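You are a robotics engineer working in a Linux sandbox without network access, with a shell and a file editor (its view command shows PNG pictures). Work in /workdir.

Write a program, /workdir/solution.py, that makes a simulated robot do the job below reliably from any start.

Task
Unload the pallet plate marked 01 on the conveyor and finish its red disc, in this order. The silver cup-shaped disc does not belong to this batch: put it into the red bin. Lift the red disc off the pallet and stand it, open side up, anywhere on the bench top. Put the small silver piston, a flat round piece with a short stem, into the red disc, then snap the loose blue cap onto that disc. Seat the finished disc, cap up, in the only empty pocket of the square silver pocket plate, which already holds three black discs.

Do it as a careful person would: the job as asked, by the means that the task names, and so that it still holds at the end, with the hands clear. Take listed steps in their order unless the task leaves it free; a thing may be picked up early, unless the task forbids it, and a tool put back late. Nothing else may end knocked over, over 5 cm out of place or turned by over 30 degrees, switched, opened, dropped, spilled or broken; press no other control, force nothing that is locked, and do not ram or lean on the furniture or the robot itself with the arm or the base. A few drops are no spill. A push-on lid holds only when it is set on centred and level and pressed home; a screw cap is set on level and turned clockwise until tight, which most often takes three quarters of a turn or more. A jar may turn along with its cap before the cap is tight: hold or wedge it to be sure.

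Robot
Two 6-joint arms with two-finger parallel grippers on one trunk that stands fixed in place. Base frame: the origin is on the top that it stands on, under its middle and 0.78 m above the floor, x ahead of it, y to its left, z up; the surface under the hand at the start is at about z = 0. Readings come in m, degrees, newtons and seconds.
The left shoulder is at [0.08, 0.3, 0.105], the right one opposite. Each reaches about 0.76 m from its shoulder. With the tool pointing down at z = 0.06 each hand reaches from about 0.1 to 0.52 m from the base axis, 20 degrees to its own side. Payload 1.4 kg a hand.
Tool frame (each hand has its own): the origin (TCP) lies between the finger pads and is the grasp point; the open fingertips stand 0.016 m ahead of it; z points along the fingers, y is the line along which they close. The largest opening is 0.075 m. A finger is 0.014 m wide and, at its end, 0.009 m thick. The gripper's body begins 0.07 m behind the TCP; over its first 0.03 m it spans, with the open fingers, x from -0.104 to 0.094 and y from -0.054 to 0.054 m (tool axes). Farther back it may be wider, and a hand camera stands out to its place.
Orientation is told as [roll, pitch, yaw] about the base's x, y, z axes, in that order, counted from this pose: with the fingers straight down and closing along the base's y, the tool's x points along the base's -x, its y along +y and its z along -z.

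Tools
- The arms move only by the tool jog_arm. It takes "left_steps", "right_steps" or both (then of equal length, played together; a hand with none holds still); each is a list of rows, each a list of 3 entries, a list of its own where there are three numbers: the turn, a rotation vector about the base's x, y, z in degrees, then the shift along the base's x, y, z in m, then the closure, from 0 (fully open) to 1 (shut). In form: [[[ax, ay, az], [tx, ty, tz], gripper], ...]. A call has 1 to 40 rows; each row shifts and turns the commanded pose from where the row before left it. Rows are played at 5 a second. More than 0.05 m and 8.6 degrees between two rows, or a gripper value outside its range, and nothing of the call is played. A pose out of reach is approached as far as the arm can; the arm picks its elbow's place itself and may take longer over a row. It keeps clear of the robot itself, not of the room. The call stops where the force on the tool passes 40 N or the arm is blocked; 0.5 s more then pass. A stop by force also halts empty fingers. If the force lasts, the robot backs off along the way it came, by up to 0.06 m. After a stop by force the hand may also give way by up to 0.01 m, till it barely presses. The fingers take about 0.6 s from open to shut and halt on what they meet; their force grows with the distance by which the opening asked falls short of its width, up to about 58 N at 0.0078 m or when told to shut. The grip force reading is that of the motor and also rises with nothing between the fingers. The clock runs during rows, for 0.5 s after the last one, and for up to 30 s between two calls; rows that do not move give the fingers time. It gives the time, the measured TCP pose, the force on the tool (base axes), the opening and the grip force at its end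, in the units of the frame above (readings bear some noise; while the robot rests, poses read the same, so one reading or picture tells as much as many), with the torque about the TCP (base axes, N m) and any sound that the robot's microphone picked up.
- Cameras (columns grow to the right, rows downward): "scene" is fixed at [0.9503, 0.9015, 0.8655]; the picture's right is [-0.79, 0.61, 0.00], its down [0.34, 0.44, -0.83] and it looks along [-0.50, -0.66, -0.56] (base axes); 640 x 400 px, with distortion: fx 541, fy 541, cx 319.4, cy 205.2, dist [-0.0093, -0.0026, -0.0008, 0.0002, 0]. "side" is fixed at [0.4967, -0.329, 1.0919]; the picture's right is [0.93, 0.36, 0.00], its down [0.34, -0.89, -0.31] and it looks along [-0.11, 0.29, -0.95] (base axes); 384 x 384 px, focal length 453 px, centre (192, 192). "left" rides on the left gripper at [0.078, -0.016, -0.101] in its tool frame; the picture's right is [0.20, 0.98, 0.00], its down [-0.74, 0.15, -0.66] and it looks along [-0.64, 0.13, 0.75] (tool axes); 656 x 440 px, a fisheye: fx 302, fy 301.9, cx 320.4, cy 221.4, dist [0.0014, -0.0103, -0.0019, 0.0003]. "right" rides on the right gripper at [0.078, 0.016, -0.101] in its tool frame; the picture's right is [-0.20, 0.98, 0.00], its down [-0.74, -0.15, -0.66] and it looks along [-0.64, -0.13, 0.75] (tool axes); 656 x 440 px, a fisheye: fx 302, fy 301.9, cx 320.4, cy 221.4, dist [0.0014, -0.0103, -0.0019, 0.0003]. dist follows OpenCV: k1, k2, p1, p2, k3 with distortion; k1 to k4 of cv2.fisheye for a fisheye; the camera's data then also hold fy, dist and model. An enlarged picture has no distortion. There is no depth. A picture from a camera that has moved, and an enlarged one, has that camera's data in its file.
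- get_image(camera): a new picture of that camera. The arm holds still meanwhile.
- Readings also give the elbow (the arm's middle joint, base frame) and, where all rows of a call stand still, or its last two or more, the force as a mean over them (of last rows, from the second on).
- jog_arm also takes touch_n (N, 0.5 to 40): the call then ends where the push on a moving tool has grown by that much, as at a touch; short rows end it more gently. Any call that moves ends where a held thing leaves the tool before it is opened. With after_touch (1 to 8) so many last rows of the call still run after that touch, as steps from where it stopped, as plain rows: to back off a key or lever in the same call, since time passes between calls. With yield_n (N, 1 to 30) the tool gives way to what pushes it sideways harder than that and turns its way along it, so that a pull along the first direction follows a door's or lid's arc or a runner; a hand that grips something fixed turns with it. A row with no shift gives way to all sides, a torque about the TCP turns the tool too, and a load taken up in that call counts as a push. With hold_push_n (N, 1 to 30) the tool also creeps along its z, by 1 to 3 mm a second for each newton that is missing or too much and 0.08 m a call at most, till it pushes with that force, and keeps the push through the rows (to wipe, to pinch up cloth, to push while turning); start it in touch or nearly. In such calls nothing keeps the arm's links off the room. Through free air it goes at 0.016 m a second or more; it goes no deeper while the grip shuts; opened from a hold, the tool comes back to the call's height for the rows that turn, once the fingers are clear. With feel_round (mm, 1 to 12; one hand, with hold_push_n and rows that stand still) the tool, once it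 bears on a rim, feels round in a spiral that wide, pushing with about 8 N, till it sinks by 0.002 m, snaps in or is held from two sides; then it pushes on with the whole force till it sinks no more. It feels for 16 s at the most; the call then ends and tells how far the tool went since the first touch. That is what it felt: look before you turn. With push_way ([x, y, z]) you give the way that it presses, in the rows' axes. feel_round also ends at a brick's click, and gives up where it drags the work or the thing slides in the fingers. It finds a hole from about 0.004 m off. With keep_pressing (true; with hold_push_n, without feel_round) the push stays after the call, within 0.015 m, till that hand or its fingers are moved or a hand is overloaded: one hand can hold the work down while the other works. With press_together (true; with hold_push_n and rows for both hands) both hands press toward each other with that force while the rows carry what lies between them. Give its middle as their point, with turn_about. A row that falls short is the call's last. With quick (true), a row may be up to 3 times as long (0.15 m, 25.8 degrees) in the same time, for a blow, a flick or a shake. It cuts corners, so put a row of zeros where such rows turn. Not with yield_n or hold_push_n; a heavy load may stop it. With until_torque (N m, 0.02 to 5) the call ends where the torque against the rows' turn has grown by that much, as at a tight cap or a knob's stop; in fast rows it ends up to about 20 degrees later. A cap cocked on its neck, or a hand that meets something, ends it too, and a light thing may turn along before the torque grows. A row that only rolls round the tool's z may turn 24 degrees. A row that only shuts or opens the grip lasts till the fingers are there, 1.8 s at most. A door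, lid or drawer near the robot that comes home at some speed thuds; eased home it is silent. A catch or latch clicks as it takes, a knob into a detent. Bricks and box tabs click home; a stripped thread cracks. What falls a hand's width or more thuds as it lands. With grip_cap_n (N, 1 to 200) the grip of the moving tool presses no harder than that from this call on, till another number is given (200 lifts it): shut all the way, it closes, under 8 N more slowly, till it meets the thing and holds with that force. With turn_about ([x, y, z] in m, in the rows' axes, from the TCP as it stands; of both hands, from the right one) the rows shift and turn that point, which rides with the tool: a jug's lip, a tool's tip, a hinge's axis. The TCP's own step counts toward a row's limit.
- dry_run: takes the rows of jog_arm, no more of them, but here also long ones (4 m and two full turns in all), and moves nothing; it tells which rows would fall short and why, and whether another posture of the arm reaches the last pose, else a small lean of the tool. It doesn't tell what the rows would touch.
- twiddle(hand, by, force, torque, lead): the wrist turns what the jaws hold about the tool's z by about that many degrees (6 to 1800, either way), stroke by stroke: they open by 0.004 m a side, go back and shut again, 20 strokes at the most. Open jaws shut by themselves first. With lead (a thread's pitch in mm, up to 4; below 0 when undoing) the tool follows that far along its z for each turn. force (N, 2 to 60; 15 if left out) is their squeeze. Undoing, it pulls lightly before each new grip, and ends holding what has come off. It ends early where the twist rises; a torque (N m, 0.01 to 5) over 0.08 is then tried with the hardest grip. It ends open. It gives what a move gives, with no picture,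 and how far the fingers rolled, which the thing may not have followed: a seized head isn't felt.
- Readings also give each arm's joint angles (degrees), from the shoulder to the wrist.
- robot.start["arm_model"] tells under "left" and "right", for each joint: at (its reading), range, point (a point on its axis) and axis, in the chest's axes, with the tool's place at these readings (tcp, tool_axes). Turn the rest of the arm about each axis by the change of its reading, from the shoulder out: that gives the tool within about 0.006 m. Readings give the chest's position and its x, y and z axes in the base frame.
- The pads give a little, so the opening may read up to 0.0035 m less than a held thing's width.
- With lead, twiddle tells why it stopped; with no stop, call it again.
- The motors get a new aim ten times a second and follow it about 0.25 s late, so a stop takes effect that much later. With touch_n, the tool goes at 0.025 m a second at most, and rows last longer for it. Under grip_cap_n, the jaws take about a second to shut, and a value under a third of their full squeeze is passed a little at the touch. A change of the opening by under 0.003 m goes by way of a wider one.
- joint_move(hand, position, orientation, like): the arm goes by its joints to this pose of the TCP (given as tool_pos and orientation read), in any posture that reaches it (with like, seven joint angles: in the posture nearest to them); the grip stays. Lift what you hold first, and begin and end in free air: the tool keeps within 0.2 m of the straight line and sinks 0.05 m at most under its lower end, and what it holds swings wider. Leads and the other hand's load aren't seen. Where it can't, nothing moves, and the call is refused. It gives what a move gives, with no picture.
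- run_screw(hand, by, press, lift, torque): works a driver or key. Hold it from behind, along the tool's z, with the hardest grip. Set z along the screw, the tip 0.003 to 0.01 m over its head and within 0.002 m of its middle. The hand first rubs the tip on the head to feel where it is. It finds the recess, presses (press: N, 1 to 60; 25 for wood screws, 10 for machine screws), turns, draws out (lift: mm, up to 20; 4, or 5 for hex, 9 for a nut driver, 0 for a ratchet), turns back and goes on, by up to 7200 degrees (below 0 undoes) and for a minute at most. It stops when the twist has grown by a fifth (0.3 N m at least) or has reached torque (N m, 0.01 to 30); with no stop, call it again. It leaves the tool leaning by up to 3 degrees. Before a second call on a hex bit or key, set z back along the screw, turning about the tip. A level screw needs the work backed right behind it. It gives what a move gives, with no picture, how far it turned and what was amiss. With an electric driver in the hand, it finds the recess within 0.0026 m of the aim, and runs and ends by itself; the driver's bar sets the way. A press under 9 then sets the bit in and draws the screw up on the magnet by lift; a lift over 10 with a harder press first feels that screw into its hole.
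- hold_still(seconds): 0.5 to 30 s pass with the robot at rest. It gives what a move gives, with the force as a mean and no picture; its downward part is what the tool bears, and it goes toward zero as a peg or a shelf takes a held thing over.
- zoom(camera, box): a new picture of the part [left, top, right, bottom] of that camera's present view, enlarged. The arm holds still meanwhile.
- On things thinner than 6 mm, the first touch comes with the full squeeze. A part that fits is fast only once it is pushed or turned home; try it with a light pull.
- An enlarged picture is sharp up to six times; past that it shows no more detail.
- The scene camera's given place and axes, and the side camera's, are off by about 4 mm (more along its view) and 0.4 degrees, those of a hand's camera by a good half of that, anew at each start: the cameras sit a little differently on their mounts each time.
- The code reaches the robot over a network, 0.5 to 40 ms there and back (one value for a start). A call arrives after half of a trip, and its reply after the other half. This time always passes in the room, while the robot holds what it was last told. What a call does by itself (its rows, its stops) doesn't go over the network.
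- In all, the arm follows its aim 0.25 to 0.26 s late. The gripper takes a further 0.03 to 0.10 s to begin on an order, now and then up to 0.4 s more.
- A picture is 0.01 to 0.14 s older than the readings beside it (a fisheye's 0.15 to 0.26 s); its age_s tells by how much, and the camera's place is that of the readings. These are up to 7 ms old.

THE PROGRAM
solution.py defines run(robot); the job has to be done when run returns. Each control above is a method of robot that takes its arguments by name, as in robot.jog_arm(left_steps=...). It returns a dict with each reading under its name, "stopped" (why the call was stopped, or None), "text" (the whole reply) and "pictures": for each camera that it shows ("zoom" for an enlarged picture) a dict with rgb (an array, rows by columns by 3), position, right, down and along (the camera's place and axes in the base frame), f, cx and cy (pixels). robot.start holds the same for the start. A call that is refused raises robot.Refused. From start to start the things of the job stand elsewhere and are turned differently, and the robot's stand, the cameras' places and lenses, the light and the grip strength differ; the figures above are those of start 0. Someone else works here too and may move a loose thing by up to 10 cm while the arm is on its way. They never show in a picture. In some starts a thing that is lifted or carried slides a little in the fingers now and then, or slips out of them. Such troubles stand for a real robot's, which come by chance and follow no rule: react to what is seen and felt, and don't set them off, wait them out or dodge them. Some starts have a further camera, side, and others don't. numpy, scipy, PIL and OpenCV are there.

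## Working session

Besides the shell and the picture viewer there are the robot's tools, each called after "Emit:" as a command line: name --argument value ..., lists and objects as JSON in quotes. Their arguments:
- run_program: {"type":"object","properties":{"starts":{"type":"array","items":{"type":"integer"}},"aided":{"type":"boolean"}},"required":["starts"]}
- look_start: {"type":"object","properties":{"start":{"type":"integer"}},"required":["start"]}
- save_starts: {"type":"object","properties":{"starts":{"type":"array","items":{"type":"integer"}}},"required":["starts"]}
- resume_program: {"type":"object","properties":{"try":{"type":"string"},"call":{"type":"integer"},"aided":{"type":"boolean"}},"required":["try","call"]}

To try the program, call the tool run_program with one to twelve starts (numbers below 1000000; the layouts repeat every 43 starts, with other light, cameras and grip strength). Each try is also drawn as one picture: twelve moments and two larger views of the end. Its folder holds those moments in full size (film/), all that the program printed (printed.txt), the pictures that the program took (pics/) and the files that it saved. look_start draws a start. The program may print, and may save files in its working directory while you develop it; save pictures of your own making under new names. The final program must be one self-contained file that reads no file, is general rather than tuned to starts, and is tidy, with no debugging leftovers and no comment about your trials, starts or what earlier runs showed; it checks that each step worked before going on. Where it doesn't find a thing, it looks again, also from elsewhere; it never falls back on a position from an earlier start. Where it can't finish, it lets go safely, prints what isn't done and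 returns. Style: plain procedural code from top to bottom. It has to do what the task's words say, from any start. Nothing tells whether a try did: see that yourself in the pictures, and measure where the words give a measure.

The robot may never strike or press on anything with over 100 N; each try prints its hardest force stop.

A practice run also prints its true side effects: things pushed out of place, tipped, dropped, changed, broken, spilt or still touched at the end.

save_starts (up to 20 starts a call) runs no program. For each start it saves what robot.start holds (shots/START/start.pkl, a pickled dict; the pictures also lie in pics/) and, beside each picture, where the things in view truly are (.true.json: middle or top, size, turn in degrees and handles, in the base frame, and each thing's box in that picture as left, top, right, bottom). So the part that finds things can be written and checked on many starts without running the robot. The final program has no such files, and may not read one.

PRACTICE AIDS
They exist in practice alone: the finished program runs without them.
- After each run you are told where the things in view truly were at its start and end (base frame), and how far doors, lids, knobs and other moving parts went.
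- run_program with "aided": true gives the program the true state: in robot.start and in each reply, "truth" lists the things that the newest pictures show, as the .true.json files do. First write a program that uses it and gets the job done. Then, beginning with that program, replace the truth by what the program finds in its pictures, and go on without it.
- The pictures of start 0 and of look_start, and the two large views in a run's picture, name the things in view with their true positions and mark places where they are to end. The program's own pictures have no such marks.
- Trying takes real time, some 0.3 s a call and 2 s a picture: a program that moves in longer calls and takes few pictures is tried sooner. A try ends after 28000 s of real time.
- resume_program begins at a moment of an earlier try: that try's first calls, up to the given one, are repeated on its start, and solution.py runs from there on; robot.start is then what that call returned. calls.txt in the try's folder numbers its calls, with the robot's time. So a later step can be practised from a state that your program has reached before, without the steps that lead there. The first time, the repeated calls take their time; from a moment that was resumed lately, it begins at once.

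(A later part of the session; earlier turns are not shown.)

```bash
cd /workdir; cat src/p7_steps.py
```

```text
# -------------------------------------------------------------------- steps

def discard_silver_disc(job):
    """put the silver disc into the red bin"""
    if not job.pallet and not find_pallet(job) or "bin" not in job.places and not search(job, ["bin"]):
        return False
    hands = [hand for hand in HANDS if apart(job.places["bin"], arm_base(job, hand)) < 0.55] or HANDS
    name = "silver disc on the pallet" if "silver disc on the pallet" in job.places else "silver disc"
    plan = find(job, name, DISC_GRIP, hands)
    if not plan or not take(job, plan, name, DISC_GRIP):
        return False
    hand = plan.hand
    plan = find(job, "bin", DISC_GRIP, [hand], tilts=range(plan.tilt - 20, plan.tilt + 21, 5))
    if not plan or not gripping(job):
        return False
    axes = plan.axes[0]
    for _ in range(3):
        middle = job.places["bin"]
        if not travel(job, hand, hover_over(middle, axes), axes):
            return False
        move(job, hand, tcp_over(middle, axes, 0.07), axes, step=0.015)
        if confirm(job, wide_view(job, hand), "bin", middle) and apart(job.places["bin"], middle) < 0.02:
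            break
        if apart(job.places["bin"], middle) < 0.05:
            job.places["bin"] = (job.places["bin"] + middle) / 2
    else:
        return False
    if not gripping(job):
        return False
    lower(job, hand, 0.046, force=6, step=0.004, clear=0.035)
    release(job, 0.004)
    back_out(job, hand)
    return True


def stand_red_disc(job):
    """stand the red disc on the bench"""
    name = "red disc on the pallet" if "red disc on the pallet" in job.places else "red disc"
    return onto_bench(job, name, ["piston", "cap", "pocket"])


def sunk(job):
    """How far the held part's foot is below the red disc's rim."""
    return job.places["red disc"][2] + 0.025 - held_pose(job)[0][2]


def tip_piston_in(job, axis):
    """Dip the piston's near edge into the bore, draw it against the near wall and level it about that edge.

    The edge is kept at one depth throughout: leaning on the rim would swing the piston in the fingers.
    """
    hand, rim = job.held.hand, job.places["red disc"] + 0.025 * UP
    ahead = facing(pose(job, hand)[1])
    side = np.cross(UP, ahead)
    if not carry_to(job, rim + 0.006 * ahead + 0.007 * UP, axis, 0.0008):
        say('BUMP', 'hook')
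        return
    for count, (turn, draw) in enumerate(LEVELLING):
        foot, axis = held_pose(job)
        edge = foot - 0.0145 * np.cross(side, axis)
        down = np.clip(0.8 * (edge[2] - rim[2] + 0.0042), -0.002, 0.002 if count else 0.005)
        row = np.radians(turn) * side, -MM * draw * ahead - down * UP
        play(job, {hand: [row]}, turn_about=(edge - pose(job, hand)[0]).tolist())
    say('levelled', held_pose(job)[0] - rim, lean(held_pose(job)[1]))
    if sunk(job) < 0.008:
        lower(job, hand, 0.009 - sunk(job))
    job.places["red disc"] += (held_pose(job)[0] - rim) * FLAT


def leave_bore(job, hand):
    """Let the piston slide down. Open fingers would wedge in the bore, so they leave it shut, once nothing is between them."""
    job.held = None
    squeeze(job, hand, 0.011)
    for _ in range(4):
        squeeze(job, hand, 0)
        say('opened', opening(job, hand))
        if opening(job, hand) < 0.0015:
            break
        squeeze(job, hand, 0.011)
        raise_by(job, hand, 0.004, step=0.002)
    raise_by(job, hand, 0.028)
    back_out(job, hand)


def piston_inside(job):
    """Whether the last close view of the red disc shows its far wall red down to where a grey floor begins."""
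    view, foot = job.close, job.places["red disc"]
    rim = max(redness(view, foot, [17.5], [25], range(0, 360, 20)), redness(view, foot, [20], [8, 12], range(140, 221, 20)))
    wall = redness(view, foot, [15], range(14, 18), range(-30, 31, 10))
    floor = redness(view, foot, [9, 10, 11], [11], [-80, -70, -60, -50, 50, 60, 70, 80])
    say('inside', rim, wall, floor)
    tru('piston', 'disc')
    return floor < 0.45 * rim < wall


def inspect_red_disc(job):
    return find(job, "red disc", PISTON_GRIP, tilts=SMALL_TILTS)


def insert_piston(job):
    """put the piston into the red disc"""
    if "piston" not in job.places or "red disc" not in job.places:
        if not inspect_red_disc(job):
            return False
        if piston_inside(job):
            return True
    if not fetch(job, "piston", PISTON_GRIP, "red disc", MIDDLE_TILTS) or not bring(job, "red disc"):
        return False
    hand, axis = job.held.hand, tipped_axis(job)
    for _ in range(5):
        if not line_up(job, "red disc", 0.048 * UP, 0.002, looks=1, axis=axis):
            return False
        tip_piston_in(job, axis)
        if not holding(job):
            return False
        say("tip_piston_in", 'sunk', sunk(job) * 1e3)
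        tru('piston', 'disc')
        if sunk(job) > 0.0058:
            leave_bore(job, hand)
            return inspect_red_disc(job) and piston_inside(job)
        raise_by(job, hand, 0.012, step=0.002)
    return False


def set_cap_on(job):
    """Lay the loose cap on the red disc, centred and level, with a first light push."""
    if not fetch(job, "cap", CAP_GRIP, "red disc", SMALL_TILTS) or not bring(job, "red disc"):
        return False
    if not piston_inside(job):
        job.done.remove(insert_piston)
        return False
    job.places["covered disc"] = job.places["red disc"]
    if not line_up(job, "covered disc", 0.04 * UP, 0.002, looks=1):
        return False
    line_up(job, "covered disc", 0.028 * UP, 0.0006)
    if not holding(job):
        return False
    hand = job.held.hand
    job.snapped = False
    lower(job, hand, 0.012, clear=0.002)
    press(job, hand, 8)
    say('cap sunk', sunk(job) * 1e3, job.snapped)
    tru('piston', 'cap')
    release(job)
    del job.places["red disc"]
    return True


def centre_cap(job, hand, axes):
    """Cap and disc are equally wide, so a light pinch of both from two sides brings the cap to the middle."""
    for twist in (-40, 40):
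        turned = rotation(np.radians(twist) * UP) @ axes
        set_opening(job, hand, DISC_GRIP.opening)
        settle(job, hand, tcp_over(job.places["covered disc"], turned, 0.04), turned, 0.002)
        lower(job, hand, 0.025, force=8, step=0.004, clear=0.02)
        squeeze(job, hand, 0, grip_cap_n=10)
        squeeze(job, hand, DISC_GRIP.opening)
        raise_by(job, hand, 0.035)
        measure(job, hand, "covered disc", job.places["covered disc"])


def press_cap_home(job, hand, axes, force):
    """Push on the middle of the cap with shut fingers."""
    set_opening(job, hand, 0)
    settle(job, hand, tcp_over(job.places["covered disc"] + 0.004 * facing(axes), axes, 0.037), axes, 0.0015)
    lower(job, hand, 0.014, clear=0.004)
    press(job, hand, force)
    say('pressed', job.snapped)
    tru('piston', 'cap')
    raise_by(job, hand, 0.003, step=0.001)
    raise_by(job, hand, 0.03)


def snap_cap(job):
    """snap the loose cap onto the red disc"""
    if "covered disc" not in job.places and "red disc" not in job.places and not search(job, ["covered disc"]):
        return False
    if "red disc" in job.places:
        if not set_cap_on(job):
            return False
        hand = job.busy
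        axes = pose(job, hand)[1]
    else:
        plan = find(job, "covered disc", DISC_GRIP, tilts=SMALL_TILTS)
        if not plan:
            return False
        hand, axes = plan.hand, plan.axes[0]
    for force in (15, 20, 30):
        if job.snapped or measure(job, hand, "covered disc", job.places["covered disc"]) is None:
            break
        view, foot = job.close, job.places["covered disc"]
        if redness(view, foot, [17.5], [25], range(-90, 91, 20)) > 0.5 * redness(view, foot, [20], [8, 12], range(140, 221, 20)):
            job.places["red disc"] = job.places.pop("covered disc")
            return False
        if force > 15 or locate(view, "finished disc", foot, reach=3, depth=0.03).fit < 0.8:
            say('centre cap')
            centre_cap(job, hand, axes)
        press_cap_home(job, hand, axes, force)
    done = job.snapped and measure(job, hand, "finished disc", job.places["covered disc"]) is not None
    tru('piston', 'disc', 'cap')
    back_out(job, hand)
    return done


def tip_disc_in(job, axis):
    """Dip the disc's near edge into the pocket, draw it against the near wall, and slide it down that wall."""
    hand, floor = job.held.hand, job.places["pocket"]
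    ahead = facing(pose(job, hand)[1])
    goal = floor + 0.0045 * ahead + 0.015 * UP
    if not carry_to(job, goal, axis):
        # The pallet overhangs the deepest pockets: go down short of it, then in as far as it lets the hand.
        say('BUMP overhang')
        shift(job, hand, -0.008 * ahead, step=0.002)
        carry_to(job, goal - 0.011 * ahead + 0.002 * UP, axis)
        shift(job, hand, goal - held_pose(job)[0], step=0.001, touch_n=8)
        shift(job, hand, -0.002 * ahead, step=0.001)
    for _ in range(3):
        foot = held_pose(job)[0]
        lower(job, hand, 0.011, clear=0.004)
        say('lowered', foot - floor, held_pose(job)[0] - floor)
        if held_pose(job)[0][2] < foot[2] - 0.002:
            break
        shift(job, hand, -0.003 * ahead, step=0.001)
    beyond = np.clip((foot - floor) @ ahead, 0, 0.0045)
    shift(job, hand, -(beyond + 0.006) * ahead + 0.0005 * UP, step=0.001)
    shift(job, hand, 0.0005 * ahead - 0.01 * UP, step=0.001, touch_n=9)
    shift(job, hand, -0.004 * ahead, step=0.001)
    say('in pocket', held_pose(job)[0] - floor, beyond * 1e3)


def seat_disc(job):
    """seat the finished disc in the empty pocket"""
    if "finished disc" not in job.places and not onto_bench(job, "finished disc", ["pocket"]):
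        return False
    if not find(job, "pocket", DISC_GRIP) or not fetch(job, "finished disc", FINISHED_GRIP, "pocket") or not bring(job, "pocket"):
        return False
    hand, axis = job.held.hand, tipped_axis(job)
    if not line_up(job, "pocket", 0.037 * axis, 0.003, axis=axis):
        return False
    tip_disc_in(job, axis)
    (pos, axes), floor = pose(job, hand), job.places["pocket"]
    if not holding(job) or held_pose(job)[0][2] > floor[2] + 0.011:
        shun(job, hand, floor, axes)
        return False
    release(job, 0.004)
    seated = measure(job, hand, "seated disc", floor, reach=8) is not None
    back_out(job, hand)
    seated = seated or measure(job, hand, "seated disc", floor, reach=8) is not None
    tru('piston', 'disc', 'cap')
    if not seated and job.failures.count(seat_disc) < TRIES - 1:
        set_opening(job, hand, FINISHED_GRIP.opening)
        if settle(job, hand, pos + 0.035 * UP, axes, 0.002) and settle(job, hand, pos + 0.003 * UP, axes, 0.002):
            shut_on(job, hand, "finished disc", floor + 0.005 * UP, FINISHED_GRIP, tilt_of(axes))
        raise_by(job, hand, 0.035)
    return seated
```

```bash
cd /workdir; cat src/p0_head.py src/p1_move.py
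```

```text
"""Unload pallet 01, finish its red disc and seat it in the pocket plate.

The arms' readings are off by some degrees, so every thing is measured with the
camera of the hand that is about to handle it, and every sighting of an upright
thing also refines that arm's joint offsets. Lengths are in m unless a name or a
table says mm.
"""
from types import SimpleNamespace

import cv2
import numpy as np
from scipy import ndimage
from scipy.optimize import least_squares, minimize
from scipy.spatial.transform import Rotation

MM = 1e-3
UP = np.array([0.0, 0.0, 1.0])
FLAT = np.array([1.0, 1.0, 0.0])
STILL = np.zeros(3)
HANDS = ("left", "right")
OUTWARD = {"left": 1, "right": -1}
FULL_OPENING = 0.075
TURNING_JOINTS = [0, 1, 3, 4, 5, 6]
OFFSET_SPREAD = np.array([0.6, 1.2, 1.2, 2.0, 2.0, 1.5])

LENS_ANGLE = 1.07
# Cuts through a finger, generous enough to mask it in pictures: z, front x, back x, thickness (mm).
FINGER_COVER = [(18, -8, 9, 5), (-12, -32, 9, 11), (-60, -80, 10, 30), (-70, -106, 10, 36)]

# The outline of the shut fingers as their camera sees it, on the tool's plane x = 0: z and half width (mm).
FINGER_OUTLINE = [(-30, 17.5), (-5, 7.2), (25.3, 2.0)]
# The shifts square to its view of them by which a camera may be off its given place.
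CAMERA_SHIFTS = MM * np.mgrid[-7:7.1:0.25, -7:7.1:0.25].reshape(2, -1).T @ [[0, 1, 0], [0.85, 0, 0.53]]

CELL = 0.004
CELLS = np.stack(np.meshgrid(np.arange(-0.1, 0.8, CELL), np.arange(-0.9, 0.9, CELL), [0.0], indexing="ij"), -1)[:, :, 0]

PALLET_SEAT, OFF_BENCH = 0.149, 0.009
PLATE_TOP, POCKET_FLOOR, POCKET_PITCH = 0.015, 0.008, 0.066
BIN_PROFILE, BIN_HALF_WIDTH = [(-0.075, 0), (-0.075, 0.05), (0, 0.05), (0.075, 0.025), (0.075, 0)], 0.05
SEAT_PITCH = 0.126

GRIP_POINT = np.array([0.0, 0.0, 0.011])
# Cuts through a finger: z, front x, thickness (mm).
FINGER_CUTS = [(16, -8, 9), (4, -24, 10), (-12, -38, 11), (-24, -48, 15), (-36, -59, 20), (-48, -75, 25), (-58, -106, 30)]
# The rest of the hand, camera and wrist: x, z, half width (mm).
BODY_CUTS = [(-106, -68, 52), (-106, -92, 52), (-50, -68, 52), (10, -68, 52), (10, -92, 52), (-100, -110, 30),
             (-73, -150, 30), (-130, -170, 30), (45, -100, 25), (77, -110, 34), (92, -94, 34), (104, -110, 34)]
# The pallet, the conveyor, its control box and its emergency stop, from the middle of the pallet's near seats:
# (ahead, left, up) from and to.
CONVEYOR_BOXES = [((-0.028, -0.09, 0.135), (0.09, 0.09, 0.154)), ((-0.012, -0.14, 0.085), (0.09, 1.0, 0.145)),
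                  ((-0.16, 0.316, -0.05), (-0.045, 0.535, 0.062)), ((-0.095, 0.33, 0), (-0.055, 0.372, 0.09))]
ARM_FOOT_BOX = (-0.042, -0.102, -0.05), (0.042, 0.102, 0.066)
LOW_CLUTTER, TALL_CLUTTER = 0.055, 0.09
HOVER = 0.105

# How each part is taken: its width, the opening to come in with, the fingertips' height over its foot,
# the height of what they feel for first (if anything) and the grip force; then, at the seat that it goes to,
# its foot's height over the seat's foot, the degrees by which it is tipped to go in and how far it is drawn back.
DISC_GRIP = SimpleNamespace(width=0.04, opening=0.062, tips=0.011, feel=None, force=25, over=0, tipping=0, draw=0)
PISTON_GRIP = SimpleNamespace(width=0.0074, opening=0.017, tips=0.0075, feel=0.006, force=50, over=0.02, tipping=21, draw=0.025)
CAP_GRIP = SimpleNamespace(width=0.04, opening=0.056, tips=0.002, feel=0.0, force=15, over=0.021, tipping=0, draw=0)
FINISHED_GRIP = SimpleNamespace(width=0.04, opening=0.056, tips=0.013, feel=None, force=25, over=0.004, tipping=12, draw=0.01)

# The moves that level the piston in the bore: degrees turned and mm drawn toward the arm.
LEVELLING = [(0, 0), (0, 1), (0, 4), (0, 4), (3, 3), (3, 2), (3, 2), (3, 2), (3, 2), (3, 2), (3, 1)]

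# Round a thing's own place, so much of what the pictures show as not bare is no obstacle.
CLEARED = {"piston": 0.021, "cap": 0.028, "bin": 0.06, "pocket": 0.06, "red disc": 0.045, "covered disc": 0.045,
           "finished disc": 0.045, "silver disc": 0.045}
# Farther from the robot's middle than this stand the other stations, which have parts of a like shape.
WORK_RADIUS = 0.68
LEAST_FIT = {"piston": 0.6, "pocket": 0.6, "silver disc": 0.6, "silver disc on the pallet": 0.6}
ALL_TILTS, MIDDLE_TILTS, SMALL_TILTS = range(-25, 56, 5), range(5, 36, 5), range(5, 26, 5)
SOME_RISK, MOST_RISK = 0.6, 1.8
GUARD_FORCE = 14
TRIES = 6
# For each look round: the bearings of the left and the right hand, and their tilt.
SWEEPS = [(-55, -30, 14), (-10, 25, 14), (25, 60, 14), (-5, 50, -8), (-55, -40, -8), (-35, -5, 14), (-80, -65, 14),
          (40, 5, -8), (55, 85, 14)]


# ---------------------------------------------------------------- geometry

def unit(v):
    return v / np.maximum(np.linalg.norm(v, axis=-1, keepdims=True), 1e-12)


def rotation(vector):
    return cv2.Rodrigues(np.asarray(vector, float))[0]


def turn_between(start, end):
    """The rotation vector that takes the axes start to the axes end."""
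    return Rotation.from_matrix(end @ start.T).as_rotvec()


def tool_axes(yaw, tilt, roll=0.0):
    """Axes of a hand that faces yaw, its fingers tilted forward from straight down."""
    turn = Rotation.from_euler("xyz", [roll, -tilt, yaw], degrees=True)
    return turn.as_matrix() @ np.diag([-1.0, 1.0, -1.0])


def heading(yaw):
    return np.array([np.cos(np.radians(yaw)), np.sin(np.radians(yaw)), 0.0])


def bearing(vector):
    return np.degrees(np.arctan2(vector[1], vector[0]))


def apart(a, b):
    """Level distance between two places."""
    return np.linalg.norm((np.asarray(a) - b) * FLAT, axis=-1)


def lean(axis):
    """Degrees between an axis and the vertical."""
    return np.degrees(np.arccos(np.clip(axis[2], -1, 1)))


def across(axis):
    """Two directions square to an axis and to each other."""
    first = unit(np.cross(axis, np.eye(3)[np.abs(axis).argmin()]))
    return first, np.cross(axis, first)


# -------------------------------------------------------------- kinematics

def arm_base(job, hand):
    return np.array(job.arms[hand]["point"][0]) * FLAT


def forward(job, hand, joints):
    """The TCP's place and axes at these joint angles, and each joint's point and axis."""
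    arm = job.arms[hand]
    turn, origin, points, axes = np.eye(3), job.chest.copy(), [], []
    for i in TURNING_JOINTS:
        axis, point = unit(np.array(arm["axis"][i])), np.array(arm["point"][i])
        points.append(turn @ point + origin)
        axes.append(turn @ axis)
        step = rotation(axis * np.radians(joints[i] - arm["at"][i]))
        origin = origin + turn @ (point - step @ point)
        turn = turn @ step
    return turn @ arm["tcp"] + origin, turn @ np.array(arm["tool_axes"]).T, np.array(points), np.array(axes)


def inverse(job, hand, pos, axes):
    """The joint angles that give this pose, near enough, and the degrees they keep from their limits."""
    arm, base = job.arms[hand], arm_base(job, hand)
    points, hinge, finger = np.array(arm["point"]), np.array(arm["axis"][6]), axes[:, 2]
    points[5] = points[6] + hinge * ((points[5] - points[6]) @ hinge)
    wrist = pos + axes @ arm["tool_axes"] @ (points[5] - arm["tcp"]) - job.chest - base
    out, side = heading(bearing(wrist)), heading(bearing(wrist) + 90)
    # In the arm's plane, as complex numbers whose angle grows downward.
    plane = heading(-OUTWARD[hand] * arm["at"][0]) - 1j * UP
    shoulder, upper, fore, last = np.diff([base, *points[[1, 3, 4, 5]]], axis=0) @ plane
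    dip = np.angle(finger @ (out - 1j * UP))
    target = wrist @ (out - 1j * UP) - shoulder - abs(last) * np.exp(1j * dip)
    bend = np.arccos(np.clip((abs(target) ** 2 - abs(upper) ** 2 - abs(fore) ** 2) / (2 * abs(upper * fore)), -1, 1))
    lift = np.angle(target / (abs(upper) + abs(fore) * np.exp(1j * bend)))
    pitches = np.degrees([lift, bend, dip - lift - bend] - np.angle([upper, fore / upper, last / fore]))
    knuckle = unit(np.cross(finger, side))
    joints = np.array(arm["at"]) * [0, 1, 0, 1, 1, 0, 0] + [0, 0, 0, 0, 0, 90, 0]
    joints[[1, 3, 4]] += pitches
    joints[[0, 5, 6]] += OUTWARD[hand] * np.array([-bearing(wrist), np.degrees(np.arcsin(finger @ side)),
                                                   bearing(np.array([np.cross(knuckle, finger), -knuckle]) @ axes[:, 1])])
    low, high = np.array(arm["range"]).T + job.offset[hand]
    return joints, min(np.minimum(joints - low, high - joints)[TURNING_JOINTS].min(), np.degrees(bend) - 8)


def corrected(job, hand, joints, pos, axes, sign=1):
    """Where a frame that rides on the hand truly is, given where it is read; with sign -1, the other way round."""
    old_pos, old_axes = forward(job, hand, joints)[:2]
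    new_pos, new_axes = forward(job, hand, joints + sign * job.offset[hand])[:2]
    turn = new_axes @ old_axes.T
    return new_pos + turn @ (pos - old_pos), turn @ axes


def read_pose(readings, hand):
    roll, pitch, yaw = readings[hand + "_orientation"]
    return np.array(readings[hand + "_tool_pos"]), tool_axes(yaw, -pitch, roll)


def joint_angles(job, hand):
    return np.array(job.readings[hand + "_joint angles"])


def pose(job, hand):
    return corrected(job, hand, joint_angles(job, hand), *read_pose(job.readings, hand))


def opening(job, hand):
    return job.readings[hand + "_gripper_width"]


# ------------------------------------------------------------------ motion

def play(job, rows, **options):
    """Play the (turn, shift) rows of each hand, with the closure that it was last given."""
    count = max(len(some) for some in rows.values())
    steps = {hand + "_steps": [[np.degrees(turn).tolist(), by.tolist(), job.closure[hand]]
                               for turn, by in some + [(STILL, STILL)] * (count - len(some))]
             for hand, some in rows.items()}
    for first in range(0, count, 40):
        reply = job.robot.jog_arm(**{key: some[first:first + 40] for key, some in steps.items()}, **options)
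        job.readings.update(reply)
        job.snapped |= "snap" in reply["text"]
        if reply["stopped"]:
            break
    return reply


def shift(job, hand, by, turn=STILL, step=0.02, **options):
    """Move in a straight line from where the hand stands."""
    count = int(max(1, np.ceil(np.linalg.norm(by) / step), np.ceil(np.degrees(np.linalg.norm(turn)) / 4)))
    return play(job, {hand: [(turn / count, by / count)] * count + [(STILL, STILL)]}, **options)


def as_read(job, hand, pos, axes):
    """What the readings will be when the hand truly is at this pose."""
    return corrected(job, hand, inverse(job, hand, pos, axes)[0], pos, axes, sign=-1)


def swing_rows(job, hand, pos, axes, step, start=None):
    """Rows that take a hand to a pose, in an arc round its arm's base."""
    base = arm_base(job, hand)
    start_pos, start_axes = as_read(job, hand, *start) if start else read_pose(job.readings, hand)
    end_pos, end_axes = as_read(job, hand, pos, axes)
    swing = UP * np.radians(bearing(end_pos - base) - bearing(start_pos - base))
    stretch = rotation(-swing) @ (end_pos - base) - (start_pos - base)
    twist = turn_between(start_axes, rotation(-swing) @ end_axes)
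    length = np.hypot(np.linalg.norm(stretch), abs(swing[2]) * max(apart(start_pos, base), apart(end_pos, base)))
    count = int(max(length / step, np.degrees(abs(swing[2]) + np.linalg.norm(twist)) / max(7, 200 * step))) + 1
    path = [(rotation(swing * t) @ (start_pos - base + stretch * t), rotation(swing * t) @ rotation(twist * t))
            for t in np.linspace(0, 1, count + 1)]
    return [(turn_between(a[1], b[1]), b[0] - a[0]) for a, b in zip(path, path[1:])]


def move(job, hand, pos, axes, step=0.03, **options):
    return play(job, {hand: swing_rows(job, hand, pos, axes, step) + [(STILL, STILL)]}, **options)


def ease(job, hand, pos, axes, step=0.01):
    """Move to a pose close to other things, and tell whether nothing was in the way."""
    return not move(job, hand, pos, axes, step, touch_n=GUARD_FORCE)["stopped"]


def settle(job, hand, pos, axes, tolerance=0.001):
    """Ease to a pose and work off what the soft joints leave over; tells whether nothing was in the way."""
    clear, left = ease(job, hand, pos, axes), np.inf
    for _ in range(5):
        at, now = pose(job, hand)
        before, left = left, np.linalg.norm((pos - at) * [1, 1, 0.5])
        if not clear or left < tolerance or left > max(0.003, 0.85 * before):
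            break
        clear = not shift(job, hand, 0.65 * (pos - at), 0.5 * turn_between(now, axes), touch_n=GUARD_FORCE)["stopped"]
    return clear and left < 0.003 + tolerance


def lower(job, hand, by, force=6, step=0.001, clear=0.0):
    """Go straight down until the hand touches something, and tell whether it did.

    The joints' friction can feel like a touch, so a stop on the stretch that should be clear is tried again.
    """
    start, axes = pose(job, hand)
    for more in (0, 2, 4):
        stopped = move(job, hand, start - by * UP, axes, step=step, touch_n=force + more)["stopped"]
        if not stopped or start[2] - pose(job, hand)[0][2] > clear:
            break
    return bool(stopped)


def raise_by(job, hand, by, step=0.006):
    pos, axes = pose(job, hand)
    move(job, hand, pos + by * UP, axes, step=step)


def set_opening(job, hand, width):
    """Give the fingers a new aim; they go there with the hand's next rows."""
    job.closure[hand] = float(np.clip(1 - width / FULL_OPENING, 0, 1))


def station(job, hand, yaw, reach=0.22, height=0.2, tilt=14):
    """A raised pose near the arm's base, facing outward."""
    return arm_base(job, hand) + reach * heading(yaw) + height * UP, tool_axes(yaw, tilt)


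def squeeze(job, hand, width, **options):
    """Open or shut the fingers where they are."""
    set_opening(job, hand, width)
    play(job, {hand: [(STILL, STILL)] * 5}, **options)


def drawn_in(job, hand, pos, axes):
    """A pose near this one from which the arm can swing round clear of everything; loads are carried low."""
    base = arm_base(job, hand)
    height = 0.12 if job.held and job.held.hand == hand else np.clip(pos[2], 0.12, 0.24)
    return base + unit((pos - base) * FLAT) * np.clip(apart(pos, base), 0.2, 0.28) + height * UP, axes


def route_rows(job, hand, pos, axes, step=0.03):
    """Rows from where a hand hovers to a raised pose; a long way leads past the arm's base."""
    here = pose(job, hand)
    route = [(pos, axes)]
    if apart(here[0], pos) > 0.16:
        route = [drawn_in(job, hand, *here), drawn_in(job, hand, pos, axes)] + route
    return sum((swing_rows(job, hand, *end, step, start) for start, end in zip([None] + route, route)), []) + [(STILL, STILL)]


def parking(job, hand):
    return station(job, hand, 40 * OUTWARD[hand])


def park(job, hand):
    if np.linalg.norm(pose(job, hand)[0] - parking(job, hand)[0]) > 0.04:
        play(job, {hand: route_rows(job, hand, *parking(job, hand))})


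def make_way(job, hand):
    park(job, "left" if hand == "right" else "right")


def travel(job, hand, pos, axes):
    """Take a hand to a raised pose, with the other one out of its way; if it meets anything, it draws back and says False."""
    job.busy = hand
    make_way(job, hand)
    stopped = play(job, {hand: route_rows(job, hand, pos, axes)})["stopped"] or ""
    if "force" in stopped or "blocked" in stopped:
        move(job, hand, *drawn_in(job, hand, *pose(job, hand)), step=0.015)
        return False
    if np.linalg.norm(pose(job, hand)[0] - pos) > 0.006:
        move(job, hand, pos, axes)
    return True
```

```bash
cd /workdir; cat src/p2_see.py
```

```text
# ---------------------------------------------------------------- pictures

def project(view, points):
    """Pixels at which a view shows these places."""
    x, y, z = np.moveaxis((points - view.eye) @ view.axes, -1, 0)
    if view.fisheye is None:
        scale = 1 / np.maximum(z, 1e-3)
    else:
        radius = np.hypot(x, y) + 1e-12
        angle = np.arctan2(radius, z)
        scale = angle * np.polyval(view.fisheye, angle * angle) / radius
    return np.stack([x * scale, y * scale], -1) * view.focal + view.centre


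def rays(view, pixels):
    """Directions in which a wide view's pixels look."""
    flat = (pixels - view.centre) / view.focal
    radius = np.linalg.norm(flat, axis=-1, keepdims=True)
    angle = radius
    for _ in range(3):
        angle = radius / np.polyval(view.fisheye, angle * angle)
    return np.concatenate([unit(flat) * np.sin(angle), np.cos(angle)], -1) @ view.axes.T


def look_up(image, pixels):
    """The image's values at the nearest pixels; those outside get the border's."""
    index = np.clip(np.rint(pixels).astype(int), 0, [image.shape[1] - 1, image.shape[0] - 1])
    return image[index[..., 1], index[..., 0]]


def sample(image, pixels):
    """The image's values between its pixels."""
    return cv2.remap(image, pixels.astype(np.float32), None, cv2.INTER_LINEAR)


def channels(rgb, blur):
    """Brightness, redness and blueness on a log scale, so that steps do not depend on the light."""
    log = np.log(cv2.GaussianBlur(rgb.astype(np.float32), (0, 0), blur) + 12)
    return np.dstack([log.mean(2), log[..., 0] - log[..., 1], log[..., 2] - log[..., 1]])


def slopes_of(rgb, blur):
    image = channels(rgb, blur)
    return np.stack([cv2.Sobel(image, -1, 1, 0), cv2.Sobel(image, -1, 0, 1)], 2) / 4


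def hide(view, points):
    """Mark what lies behind the hull of these places as not to be used."""
    hull = cv2.convexHull(np.clip(project(view, points), -3000, 3000).astype(np.int32))
    cv2.fillConvexPoly(view.usable, hull, 0)


def drum(foot, axis, radius, low, high):
    """Points on the two rims of a cylinder, whose sizes are in mm."""
    first, second = across(axis)
    angles = np.linspace(0, 2 * np.pi, 24)[:, None]
    rim = radius * (np.cos(angles) * first + np.sin(angles) * second)
    return foot + MM * np.vstack([rim + low * axis, rim + high * axis])


def hide_held(job, view):
    held, shape = job.held, SHAPES[job.held.name]
    foot, axis = view.tool_pos + view.tool_axes @ held.foot, view.tool_axes @ held.axis
    hide(view, drum(foot, axis, shape.radius + 1, 0, 8 if held.name == "piston" else shape.height))


def redness(view, foot, radii, heights, angles):
    """How red a view shows places round an upright axis: radii and heights in mm, angles from the far side."""
    beyond = bearing(foot - view.eye)
    points = [foot + MM * (r * heading(beyond + angle) + z * UP) for r in radii for z in heights for angle in angles]
    return np.median(look_up(channels(view.rgb, 1.5)[..., 1], project(view, np.array(points))))


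def shows_base(view, foot, axis, height):
    """Whether the end of a disc that its axis points to is its base: a plain face, with no bore and no blue cap."""
    image = channels(view.rgb, 1.5)
    inner, rim, edge = (look_up(image, project(view, drum(foot, axis, radius, level, level)))
                        for radius, level in ((13.5, height), (17, height), (20, height - 2)))
    return np.percentile(np.abs(inner - rim).max(1), 70) < 0.15 and np.percentile(edge[:, 2] - edge[:, 1], 75) < 0.2


def shows_empty(view, floor):
    """Whether a pocket's floor looks like the plate round it."""
    image = channels(view.rgb, 1.5)
    inner, outer = (project(view, drum(floor, UP, radius, level, level)) for radius, level in ((10, 3), (26, 7)))
    inner, outer = (np.median(look_up(image, pixels[np.argsort(look_up(view.usable, pixels), kind="stable")[-20:]]), 0)
                    for pixels in (inner, outer))
    say('   empty', (inner - outer).astype(float).round(2).tolist())
    return inner[0] - outer[0] > -0.8 and np.abs(inner - outer)[1:].max() < 0.3


def camera_pose(picture):
    axes = Rotation.from_matrix(np.array([picture["right"], picture["down"], picture["along"]]).T)
    return np.array(picture["position"]), axes.as_matrix()


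def place_view(job, view):
    """Set a view's camera and hand to where they were, by the latest joint offsets."""
    view.eye, view.axes = corrected(job, view.hand, view.joints, *view.read)
    mount_pos, mount_axes = job.mount[view.hand]
    view.tool_axes = view.axes @ mount_axes.T
    view.tool_pos = view.eye - view.tool_axes @ mount_pos
    view.eye = view.eye + view.tool_axes @ job.camera_shift[view.hand]
    return view


def align_camera(job, view):
    """Refine where a camera sits on its hand by where it sees the dark outline of the shut fingers."""
    levels, halves = np.array(FINGER_OUTLINE).T
    edges = [([0, side * np.interp(z, levels, halves), z], [0, side, 0]) for z in range(-20, 23, 2) for side in (1, -1)]
    edges += [([0, y, levels[-1]], [0, 0, 2]) for y in np.linspace(-1, 1, 9)]
    points, outward = MM * np.array(edges).transpose(1, 0, 2)
    points = points + [0, 0.0012 * OUTWARD[view.hand], 0] + job.camera_shift[view.hand] - CAMERA_SHIFTS[:, None]
    brightness = channels(view.rgb, 1.0)[..., 0]
    outer, inner = (sample(brightness, project(view, view.tool_pos + (points + step * outward) @ view.tool_axes.T))
                    for step in (0.4, -0.4))
    contrast = (outer - inner).clip(0, 1).mean(1)
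    job.shift_votes[view.hand] += contrast / contrast.max()
    job.camera_shift[view.hand] = CAMERA_SHIFTS[job.shift_votes[view.hand].argmax()]
    place_view(job, view)


def make_view(job, hand, picture):
    view = SimpleNamespace(
        hand=hand, rgb=picture["rgb"], joints=joint_angles(job, hand), read=camera_pose(picture),
        focal=np.array([picture["f"], picture.get("fy", picture["f"])]), centre=np.array([picture["cx"], picture["cy"]]),
        fisheye=np.r_[1, picture["dist"]][::-1] if picture.get("model") == "fisheye" else None)
    place_view(job, view)
    view.usable = np.pad(np.ones(np.subtract(view.rgb.shape[:2], 6), np.uint8), 3)
    if view.fisheye is not None:
        rows, columns = np.indices(view.usable.shape)
        view.usable[np.hypot(columns - view.centre[0], rows - view.centre[1]) > LENS_ANGLE * view.focal[0]] = 0
    half = opening(job, hand) / MM / 2
    for side in (1, -1):
        for pair in zip(FINGER_COVER, FINGER_COVER[1:]):
            corners = [[x, side * (half + y), z] for z, front, back, thick in pair for x in (front, back) for y in (-1, thick)]
            hide(view, view.tool_pos + MM * np.array(corners) @ view.tool_axes.T)
    hide(view, view.tool_pos + MM * np.array([[x, y, -68] for x in (-106, 0) for y in range(-50, 51, 20)]) @ view.tool_axes.T)
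    return view


def wide_view(job, hand):
    view = make_view(job, hand, job.robot.get_image(camera=hand)["pictures"][hand])
    if opening(job, hand) < 0.001:
        align_camera(job, view)
    if job.held and job.held.hand == hand:
        hide_held(job, view)
    view.slopes = slopes_of(view.rgb, 1.1)
    view.bare = bare_bench(view)
    view.colour = channels(view.rgb, 1.0)
    view.colour -= np.median(view.colour[(view.bare if view.bare.any() else view.usable) > 0], 0)
    for earlier in job.views:
        earlier.rgb = earlier.slopes = earlier.colour = None
    job.views.append(view)
    return view


def close_view(job, hand, middle, radius):
    """An enlarged picture of the ball of this radius round middle; None where the camera does not see it."""
    lens = job.lens[hand]
    pos, axes = pose(job, hand)
    lens.eye, lens.axes = pos + axes @ job.mount[hand][0], axes @ job.mount[hand][1]
    pixel, size = project(lens, middle), np.array(lens.rgb.shape[1::-1])
    if not look_up(np.pad(np.ones(size[::-1] - 8), 4), pixel):
        return None
    half = np.clip(radius * lens.focal[0] / np.linalg.norm(middle - lens.eye), 45, 150)
    pixel = np.clip(pixel, half, size - half)
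    box = [int(edge) for edge in np.r_[pixel - half, pixel + half]]
    return make_view(job, hand, job.robot.zoom(camera=hand, box=box)["pictures"]["zoom"])


def bare_bench(view):
    """Which pixels of a wide view show empty bench: those of large smooth patches."""
    edges = np.linalg.norm(view.slopes, axis=(2, 3)) > 0.05
    _, specks, stats, _ = cv2.connectedComponentsWithStats(edges.astype(np.uint8))
    edges &= (stats[:, cv2.CC_STAT_AREA] > 25)[specks]
    smooth = cv2.erode((~edges & (view.usable > 0)).astype(np.uint8), np.ones((5, 5)))
    count, patches = cv2.connectedComponents(smooth, connectivity=4)
    near = CELLS[apart(CELLS, view.eye) < 2 * view.eye[2]]
    areas = np.bincount(look_up(patches, project(view, near)), minlength=count) * CELL ** 2
    areas[0] = 0
    return cv2.dilate((areas >= max(1e-3, min(0.03, areas.max())))[patches].astype(np.uint8), np.ones((7, 7))) & view.usable


# ------------------------------------------------------------ round things

def round_shape(radius, height, level, arcs, sides=()):
    """Edge points of a turned part, in mm from the middle of its foot, which stands at level (m).

    An arc is (radius, height, from, to, rounding, step), its angles counted from the side that
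    faces the camera; a side is (radius, from, to, step). step is how the picture's channels
    change across that edge, going outward.
    """
    rows = [(r, z, np.radians(angle), 0, rounding, *step) for r, z, first, last, rounding, step in arcs
            for angle in np.linspace(first, last, max(4, int((last - first) * r / 80)))]
    rows += [(r, z, 0, side, 0, *step) for r, low, high, step in sides
             for side in (1, -1) for z in np.arange(low, high, 1.5)]
    return SimpleNamespace(radius=radius, height=height, level=level, edges=np.array(rows))


def plain_cylinder(height):
    arcs = [(19, 1, -80, 80, 1, ANY), (19, height - 1, 100, 260, 1, ANY), (19.6, height - 0.4, -70, 70, 0, ANY)]
    return round_shape(20, height, 0, arcs, [(19.95, 3, height - 2, ANY)])


ANY, RED, BLUE, DARK, LIGHT = (0, 0, 0), (0, -1, 0), (0, 0.7, -0.7), (1, 0, 0), (-1, 0, 0)
RED_FOOT, RED_WALL = (19, 1, -80, 80, 1, RED), (19.95, 3, 23, RED)
CAP_TOP = [(19, 28, 100, 260, 1, BLUE), (19.95, 25.1, -70, 70, 0, BLUE)]
RED_TOP = [(19, 24, 100, 260, 1, RED), (16, 24, -70, 70, -1, DARK)]
SILVER_TOP = [(19, 24, 95, 265, 1, ANY), (16, 24, -70, 70, -1, ANY)]
SHAPES = {
    "red disc": round_shape(20, 25, 0, [RED_FOOT] + RED_TOP, [RED_WALL]),
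    "red disc on the pallet": round_shape(20, 25, PALLET_SEAT, RED_TOP, [(19.95, 7, 23, RED)]),
    "finished disc": round_shape(20, 29, 0, [RED_FOOT] + CAP_TOP, [RED_WALL]),
    "seated disc": round_shape(20, 29, POCKET_FLOOR, CAP_TOP, [(19.95, 10, 23, RED)]),
    "covered disc": round_shape(20, 29, 0, [RED_FOOT], [(19.95, 3, 20, RED)]),
    "silver disc": plain_cylinder(25),
    "tipped silver disc": plain_cylinder(25),
    "tipped red disc": plain_cylinder(25),
    "tipped finished disc": plain_cylinder(29),
    "silver disc on the pallet": round_shape(20, 25, PALLET_SEAT, SILVER_TOP + [(22, 4, -80, 80, 0, ANY)], [(19.95, 7, 23, ANY)]),
    "cap": round_shape(20, 8, 0, [(19.95, 4.2, -80, 80, 0, BLUE), (19, 7, 100, 260, 1, BLUE)]),
    "piston": round_shape(15, 16, 0, [(13.75, 3.1, -90, 90, 1, DARK), (14.45, 3.8, -70, 70, 0, LIGHT),
                                      (13.45, 5.1, 110, 250, 1, ANY)], [(3.7, 8, 15, ANY)]),
    "piston from above": round_shape(15, 16, 0, [(13.45, 5.1, -180, 176, 1, ANY), (3.2, 15.5, -180, 150, 0.5, ANY)]),
    "black disc": round_shape(20, 22, POCKET_FLOOR, [(20, 7, -80, 80, 0, DARK), (19, 23, 100, 260, 1, DARK)],
                              [(19.95, 9, 20, DARK)]),
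    "pocket": round_shape(22, 7, POCKET_FLOOR, [(21.5, 6, -180, 176, 0, ANY)]),
}


def outline(view, edges, foot, axis):
    """Pixels of a shape's edge points, and their outward normals, for one foot or for many."""
    radius, height, angle, side, rounding = edges[:, :5].T[..., None]
    foot = foot[..., None, :]
    toward = view.eye - foot - ((view.eye - foot) @ axis)[..., None] * axis
    angle = angle + side * np.arccos(np.minimum(1, MM * radius / np.linalg.norm(toward, axis=-1, keepdims=True)))
    toward = unit(toward)
    sideways = np.cross(axis, toward)
    cos, sin = np.cos(angle), np.sin(angle)
    points = foot + MM * (height * axis + radius * (cos * toward + sin * sideways))
    tangents = np.where(side, side * axis, cos * sideways - sin * toward)
    points += MM * rounding * unit(np.cross(tangents, view.eye - points))
    pixels = project(view, points)
    return pixels, unit(project(view, points + 1e-4 * tangents) - pixels)[..., ::-1] * [-1, 1]


def response(steps, wanted):
    """How strongly steps in the channels go the way that is wanted; any way counts where none is."""
    return np.where(wanted.any(-1), (steps * wanted).sum(-1), np.linalg.norm(steps, axis=-1))


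def scan(view, slopes, edges, feet, axis):
    """How well a shape's outline lies on the picture's edges, for each of many places."""
    scores = []
    for some in np.array_split(feet, len(feet) // 2000 + 1):
        pixels, normals = outline(view, edges, some, axis)
        slope, normals = look_up(slopes, pixels), normals[..., None]
        over = response(slope[..., 0, :] * normals[..., 0, :] + slope[..., 1, :] * normals[..., 1, :], edges[:, 5:])
        along = np.linalg.norm(slope[..., 0, :] * normals[..., 1, :] - slope[..., 1, :] * normals[..., 0, :], axis=-1)
        worth = over / (np.abs(over) + 0.05) - 0.6 * along / (along + 0.05)
        scores.append((worth * look_up(view.usable, pixels)).mean(1))
    return np.concatenate(scores)


def rough_foot(view, shape, guess, axis, reach, depth):
    """The place near guess at which the shape's outline best meets the picture's edges."""
    line = guess + MM * shape.edges[0, 1] * axis - view.eye
    scale = pixels_per_mm(view, guess)
    step = max(0.7, reach / 20)
    offsets = np.arange(-reach, reach + step, step)
    offsets = np.array([(a, b) for a in offsets for b in offsets if np.hypot(a, b) <= reach]) @ across(unit(line)) * MM
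    feet = np.vstack([guess + (line + offsets) * stretch - line for stretch in np.arange(1 - depth, 1.001 + depth, 0.03)])
    slopes = slopes_of(view.rgb, max(0.9, 0.8 * step * scale)) * max(1, 0.9 * step * scale)
    return feet[scan(view, slopes, shape.edges[::2], feet, axis).argmax()]


def pixels_per_mm(view, place):
    steps = project(view, place + MM * np.array(across(unit(place - view.eye)))) - project(view, place)
    return np.sqrt(abs(np.linalg.det(steps)))


def locate(view, name, guess, axis=UP, reach=12, depth=0.06, give=4.0):
    """Fit a shape to an enlarged view, starting within reach (mm) of guess and about give degrees of axis.

    It returns the foot, the axis, and as fit the share of the outline that lies on edges.
    """
    shape = SHAPES[name]
    guess = rough_foot(view, shape, guess, axis, reach, depth)
    scale = pixels_per_mm(view, guess)
    image, leans = channels(view.rgb, max(0.6, 0.12 * scale)), np.radians(across(axis))
    state = np.r_[guess / MM, 0, 0]
    step = max(0.25, 0.05 * scale)
    width = max(2, round(0.2 * scale / step))

    def draw(state):
        return outline(view, shape.edges, state[:3] * MM, unit(axis + state[3:] @ leans))

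    for span in (1.5, 1.0, 0.7, 0.5):
        pixels, normals = draw(state)
        count = int(max(span * scale, 1.5) / step) + width
        offsets = np.arange(-count, count + 1) * step
        lines = pixels[:, None] + offsets[:, None] * normals[:, None]
        profiles = np.mean([sample(image, lines + by * scale * normals[:, None, ::-1] * [1, -1]) for by in (-0.3, 0, 0.3)], 0)
        steps = response(profiles[:, 2 * width:] - profiles[:, :-2 * width], shape.edges[:, None, 5:])
        best, strength, shown = steps.argmax(1), steps.max(1), look_up(view.usable, pixels) > 0
        good = shown & (best > 0) & (best < steps.shape[1] - 1) & (strength > 0.03)
        if good.sum() < 12:
            return SimpleNamespace(foot=guess, axis=axis, fit=0.0)
        found = pixels + offsets[best + width, None] * normals
        weights = np.sqrt(strength[good] / (strength[good] + 0.05))
        solution = least_squares(
            lambda x: np.r_[((draw(x)[0] - found) * normals).sum(1)[good] * weights / scale, 0.3 * x[3:] / give],
            state, loss="soft_l1" if span > 1.2 else "cauchy", f_scale=span / 3, x_scale=[1, 1, 1, give, give], max_nfev=15)
        state = solution.x
    close = np.abs(solution.fun[:-2] / weights) < max(0.3, 0.6 / scale)
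    return SimpleNamespace(foot=state[:3] * MM, axis=unit(axis + state[3:] @ leans),
                           fit=close.sum() / max(shown.sum(), 0.6 * len(shown)))


def calibrate(job, view, sighting, height, axis_noise):
    """Refine the arm's joint offsets by a thing known to stand upright at this height, and move the sighting along."""
    hand = view.hand
    seen_foot, seen_axis = (sighting.foot - view.eye) @ view.axes, sighting.axis @ view.axes
    points, hinges = forward(job, hand, view.joints + job.offset[hand])[2:]
    slopes = np.radians(np.vstack([np.cross(hinges, UP).T[:2], np.cross(hinges, sighting.foot - points).T[2:]]))
    doubt = job.doubt[hand] + np.diag((0.15 * OFFSET_SPREAD) ** 2)
    noise = np.diag([np.radians(axis_noise), np.radians(axis_noise), 0.006 * np.linalg.norm(seen_foot)]) ** 2
    gain = doubt @ slopes.T @ np.linalg.inv(slopes @ doubt @ slopes.T + noise)
    job.offset[hand][TURNING_JOINTS] -= gain @ np.r_[sighting.axis[:2], sighting.foot[2] - height]
    job.doubt[hand] = doubt - gain @ slopes @ doubt
    job.calibrations[hand] += 1
    for earlier in job.views + [view]:
        place_view(job, earlier)
    sighting.foot, sighting.axis = view.eye + view.axes @ seen_foot, view.axes @ seen_axis
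```

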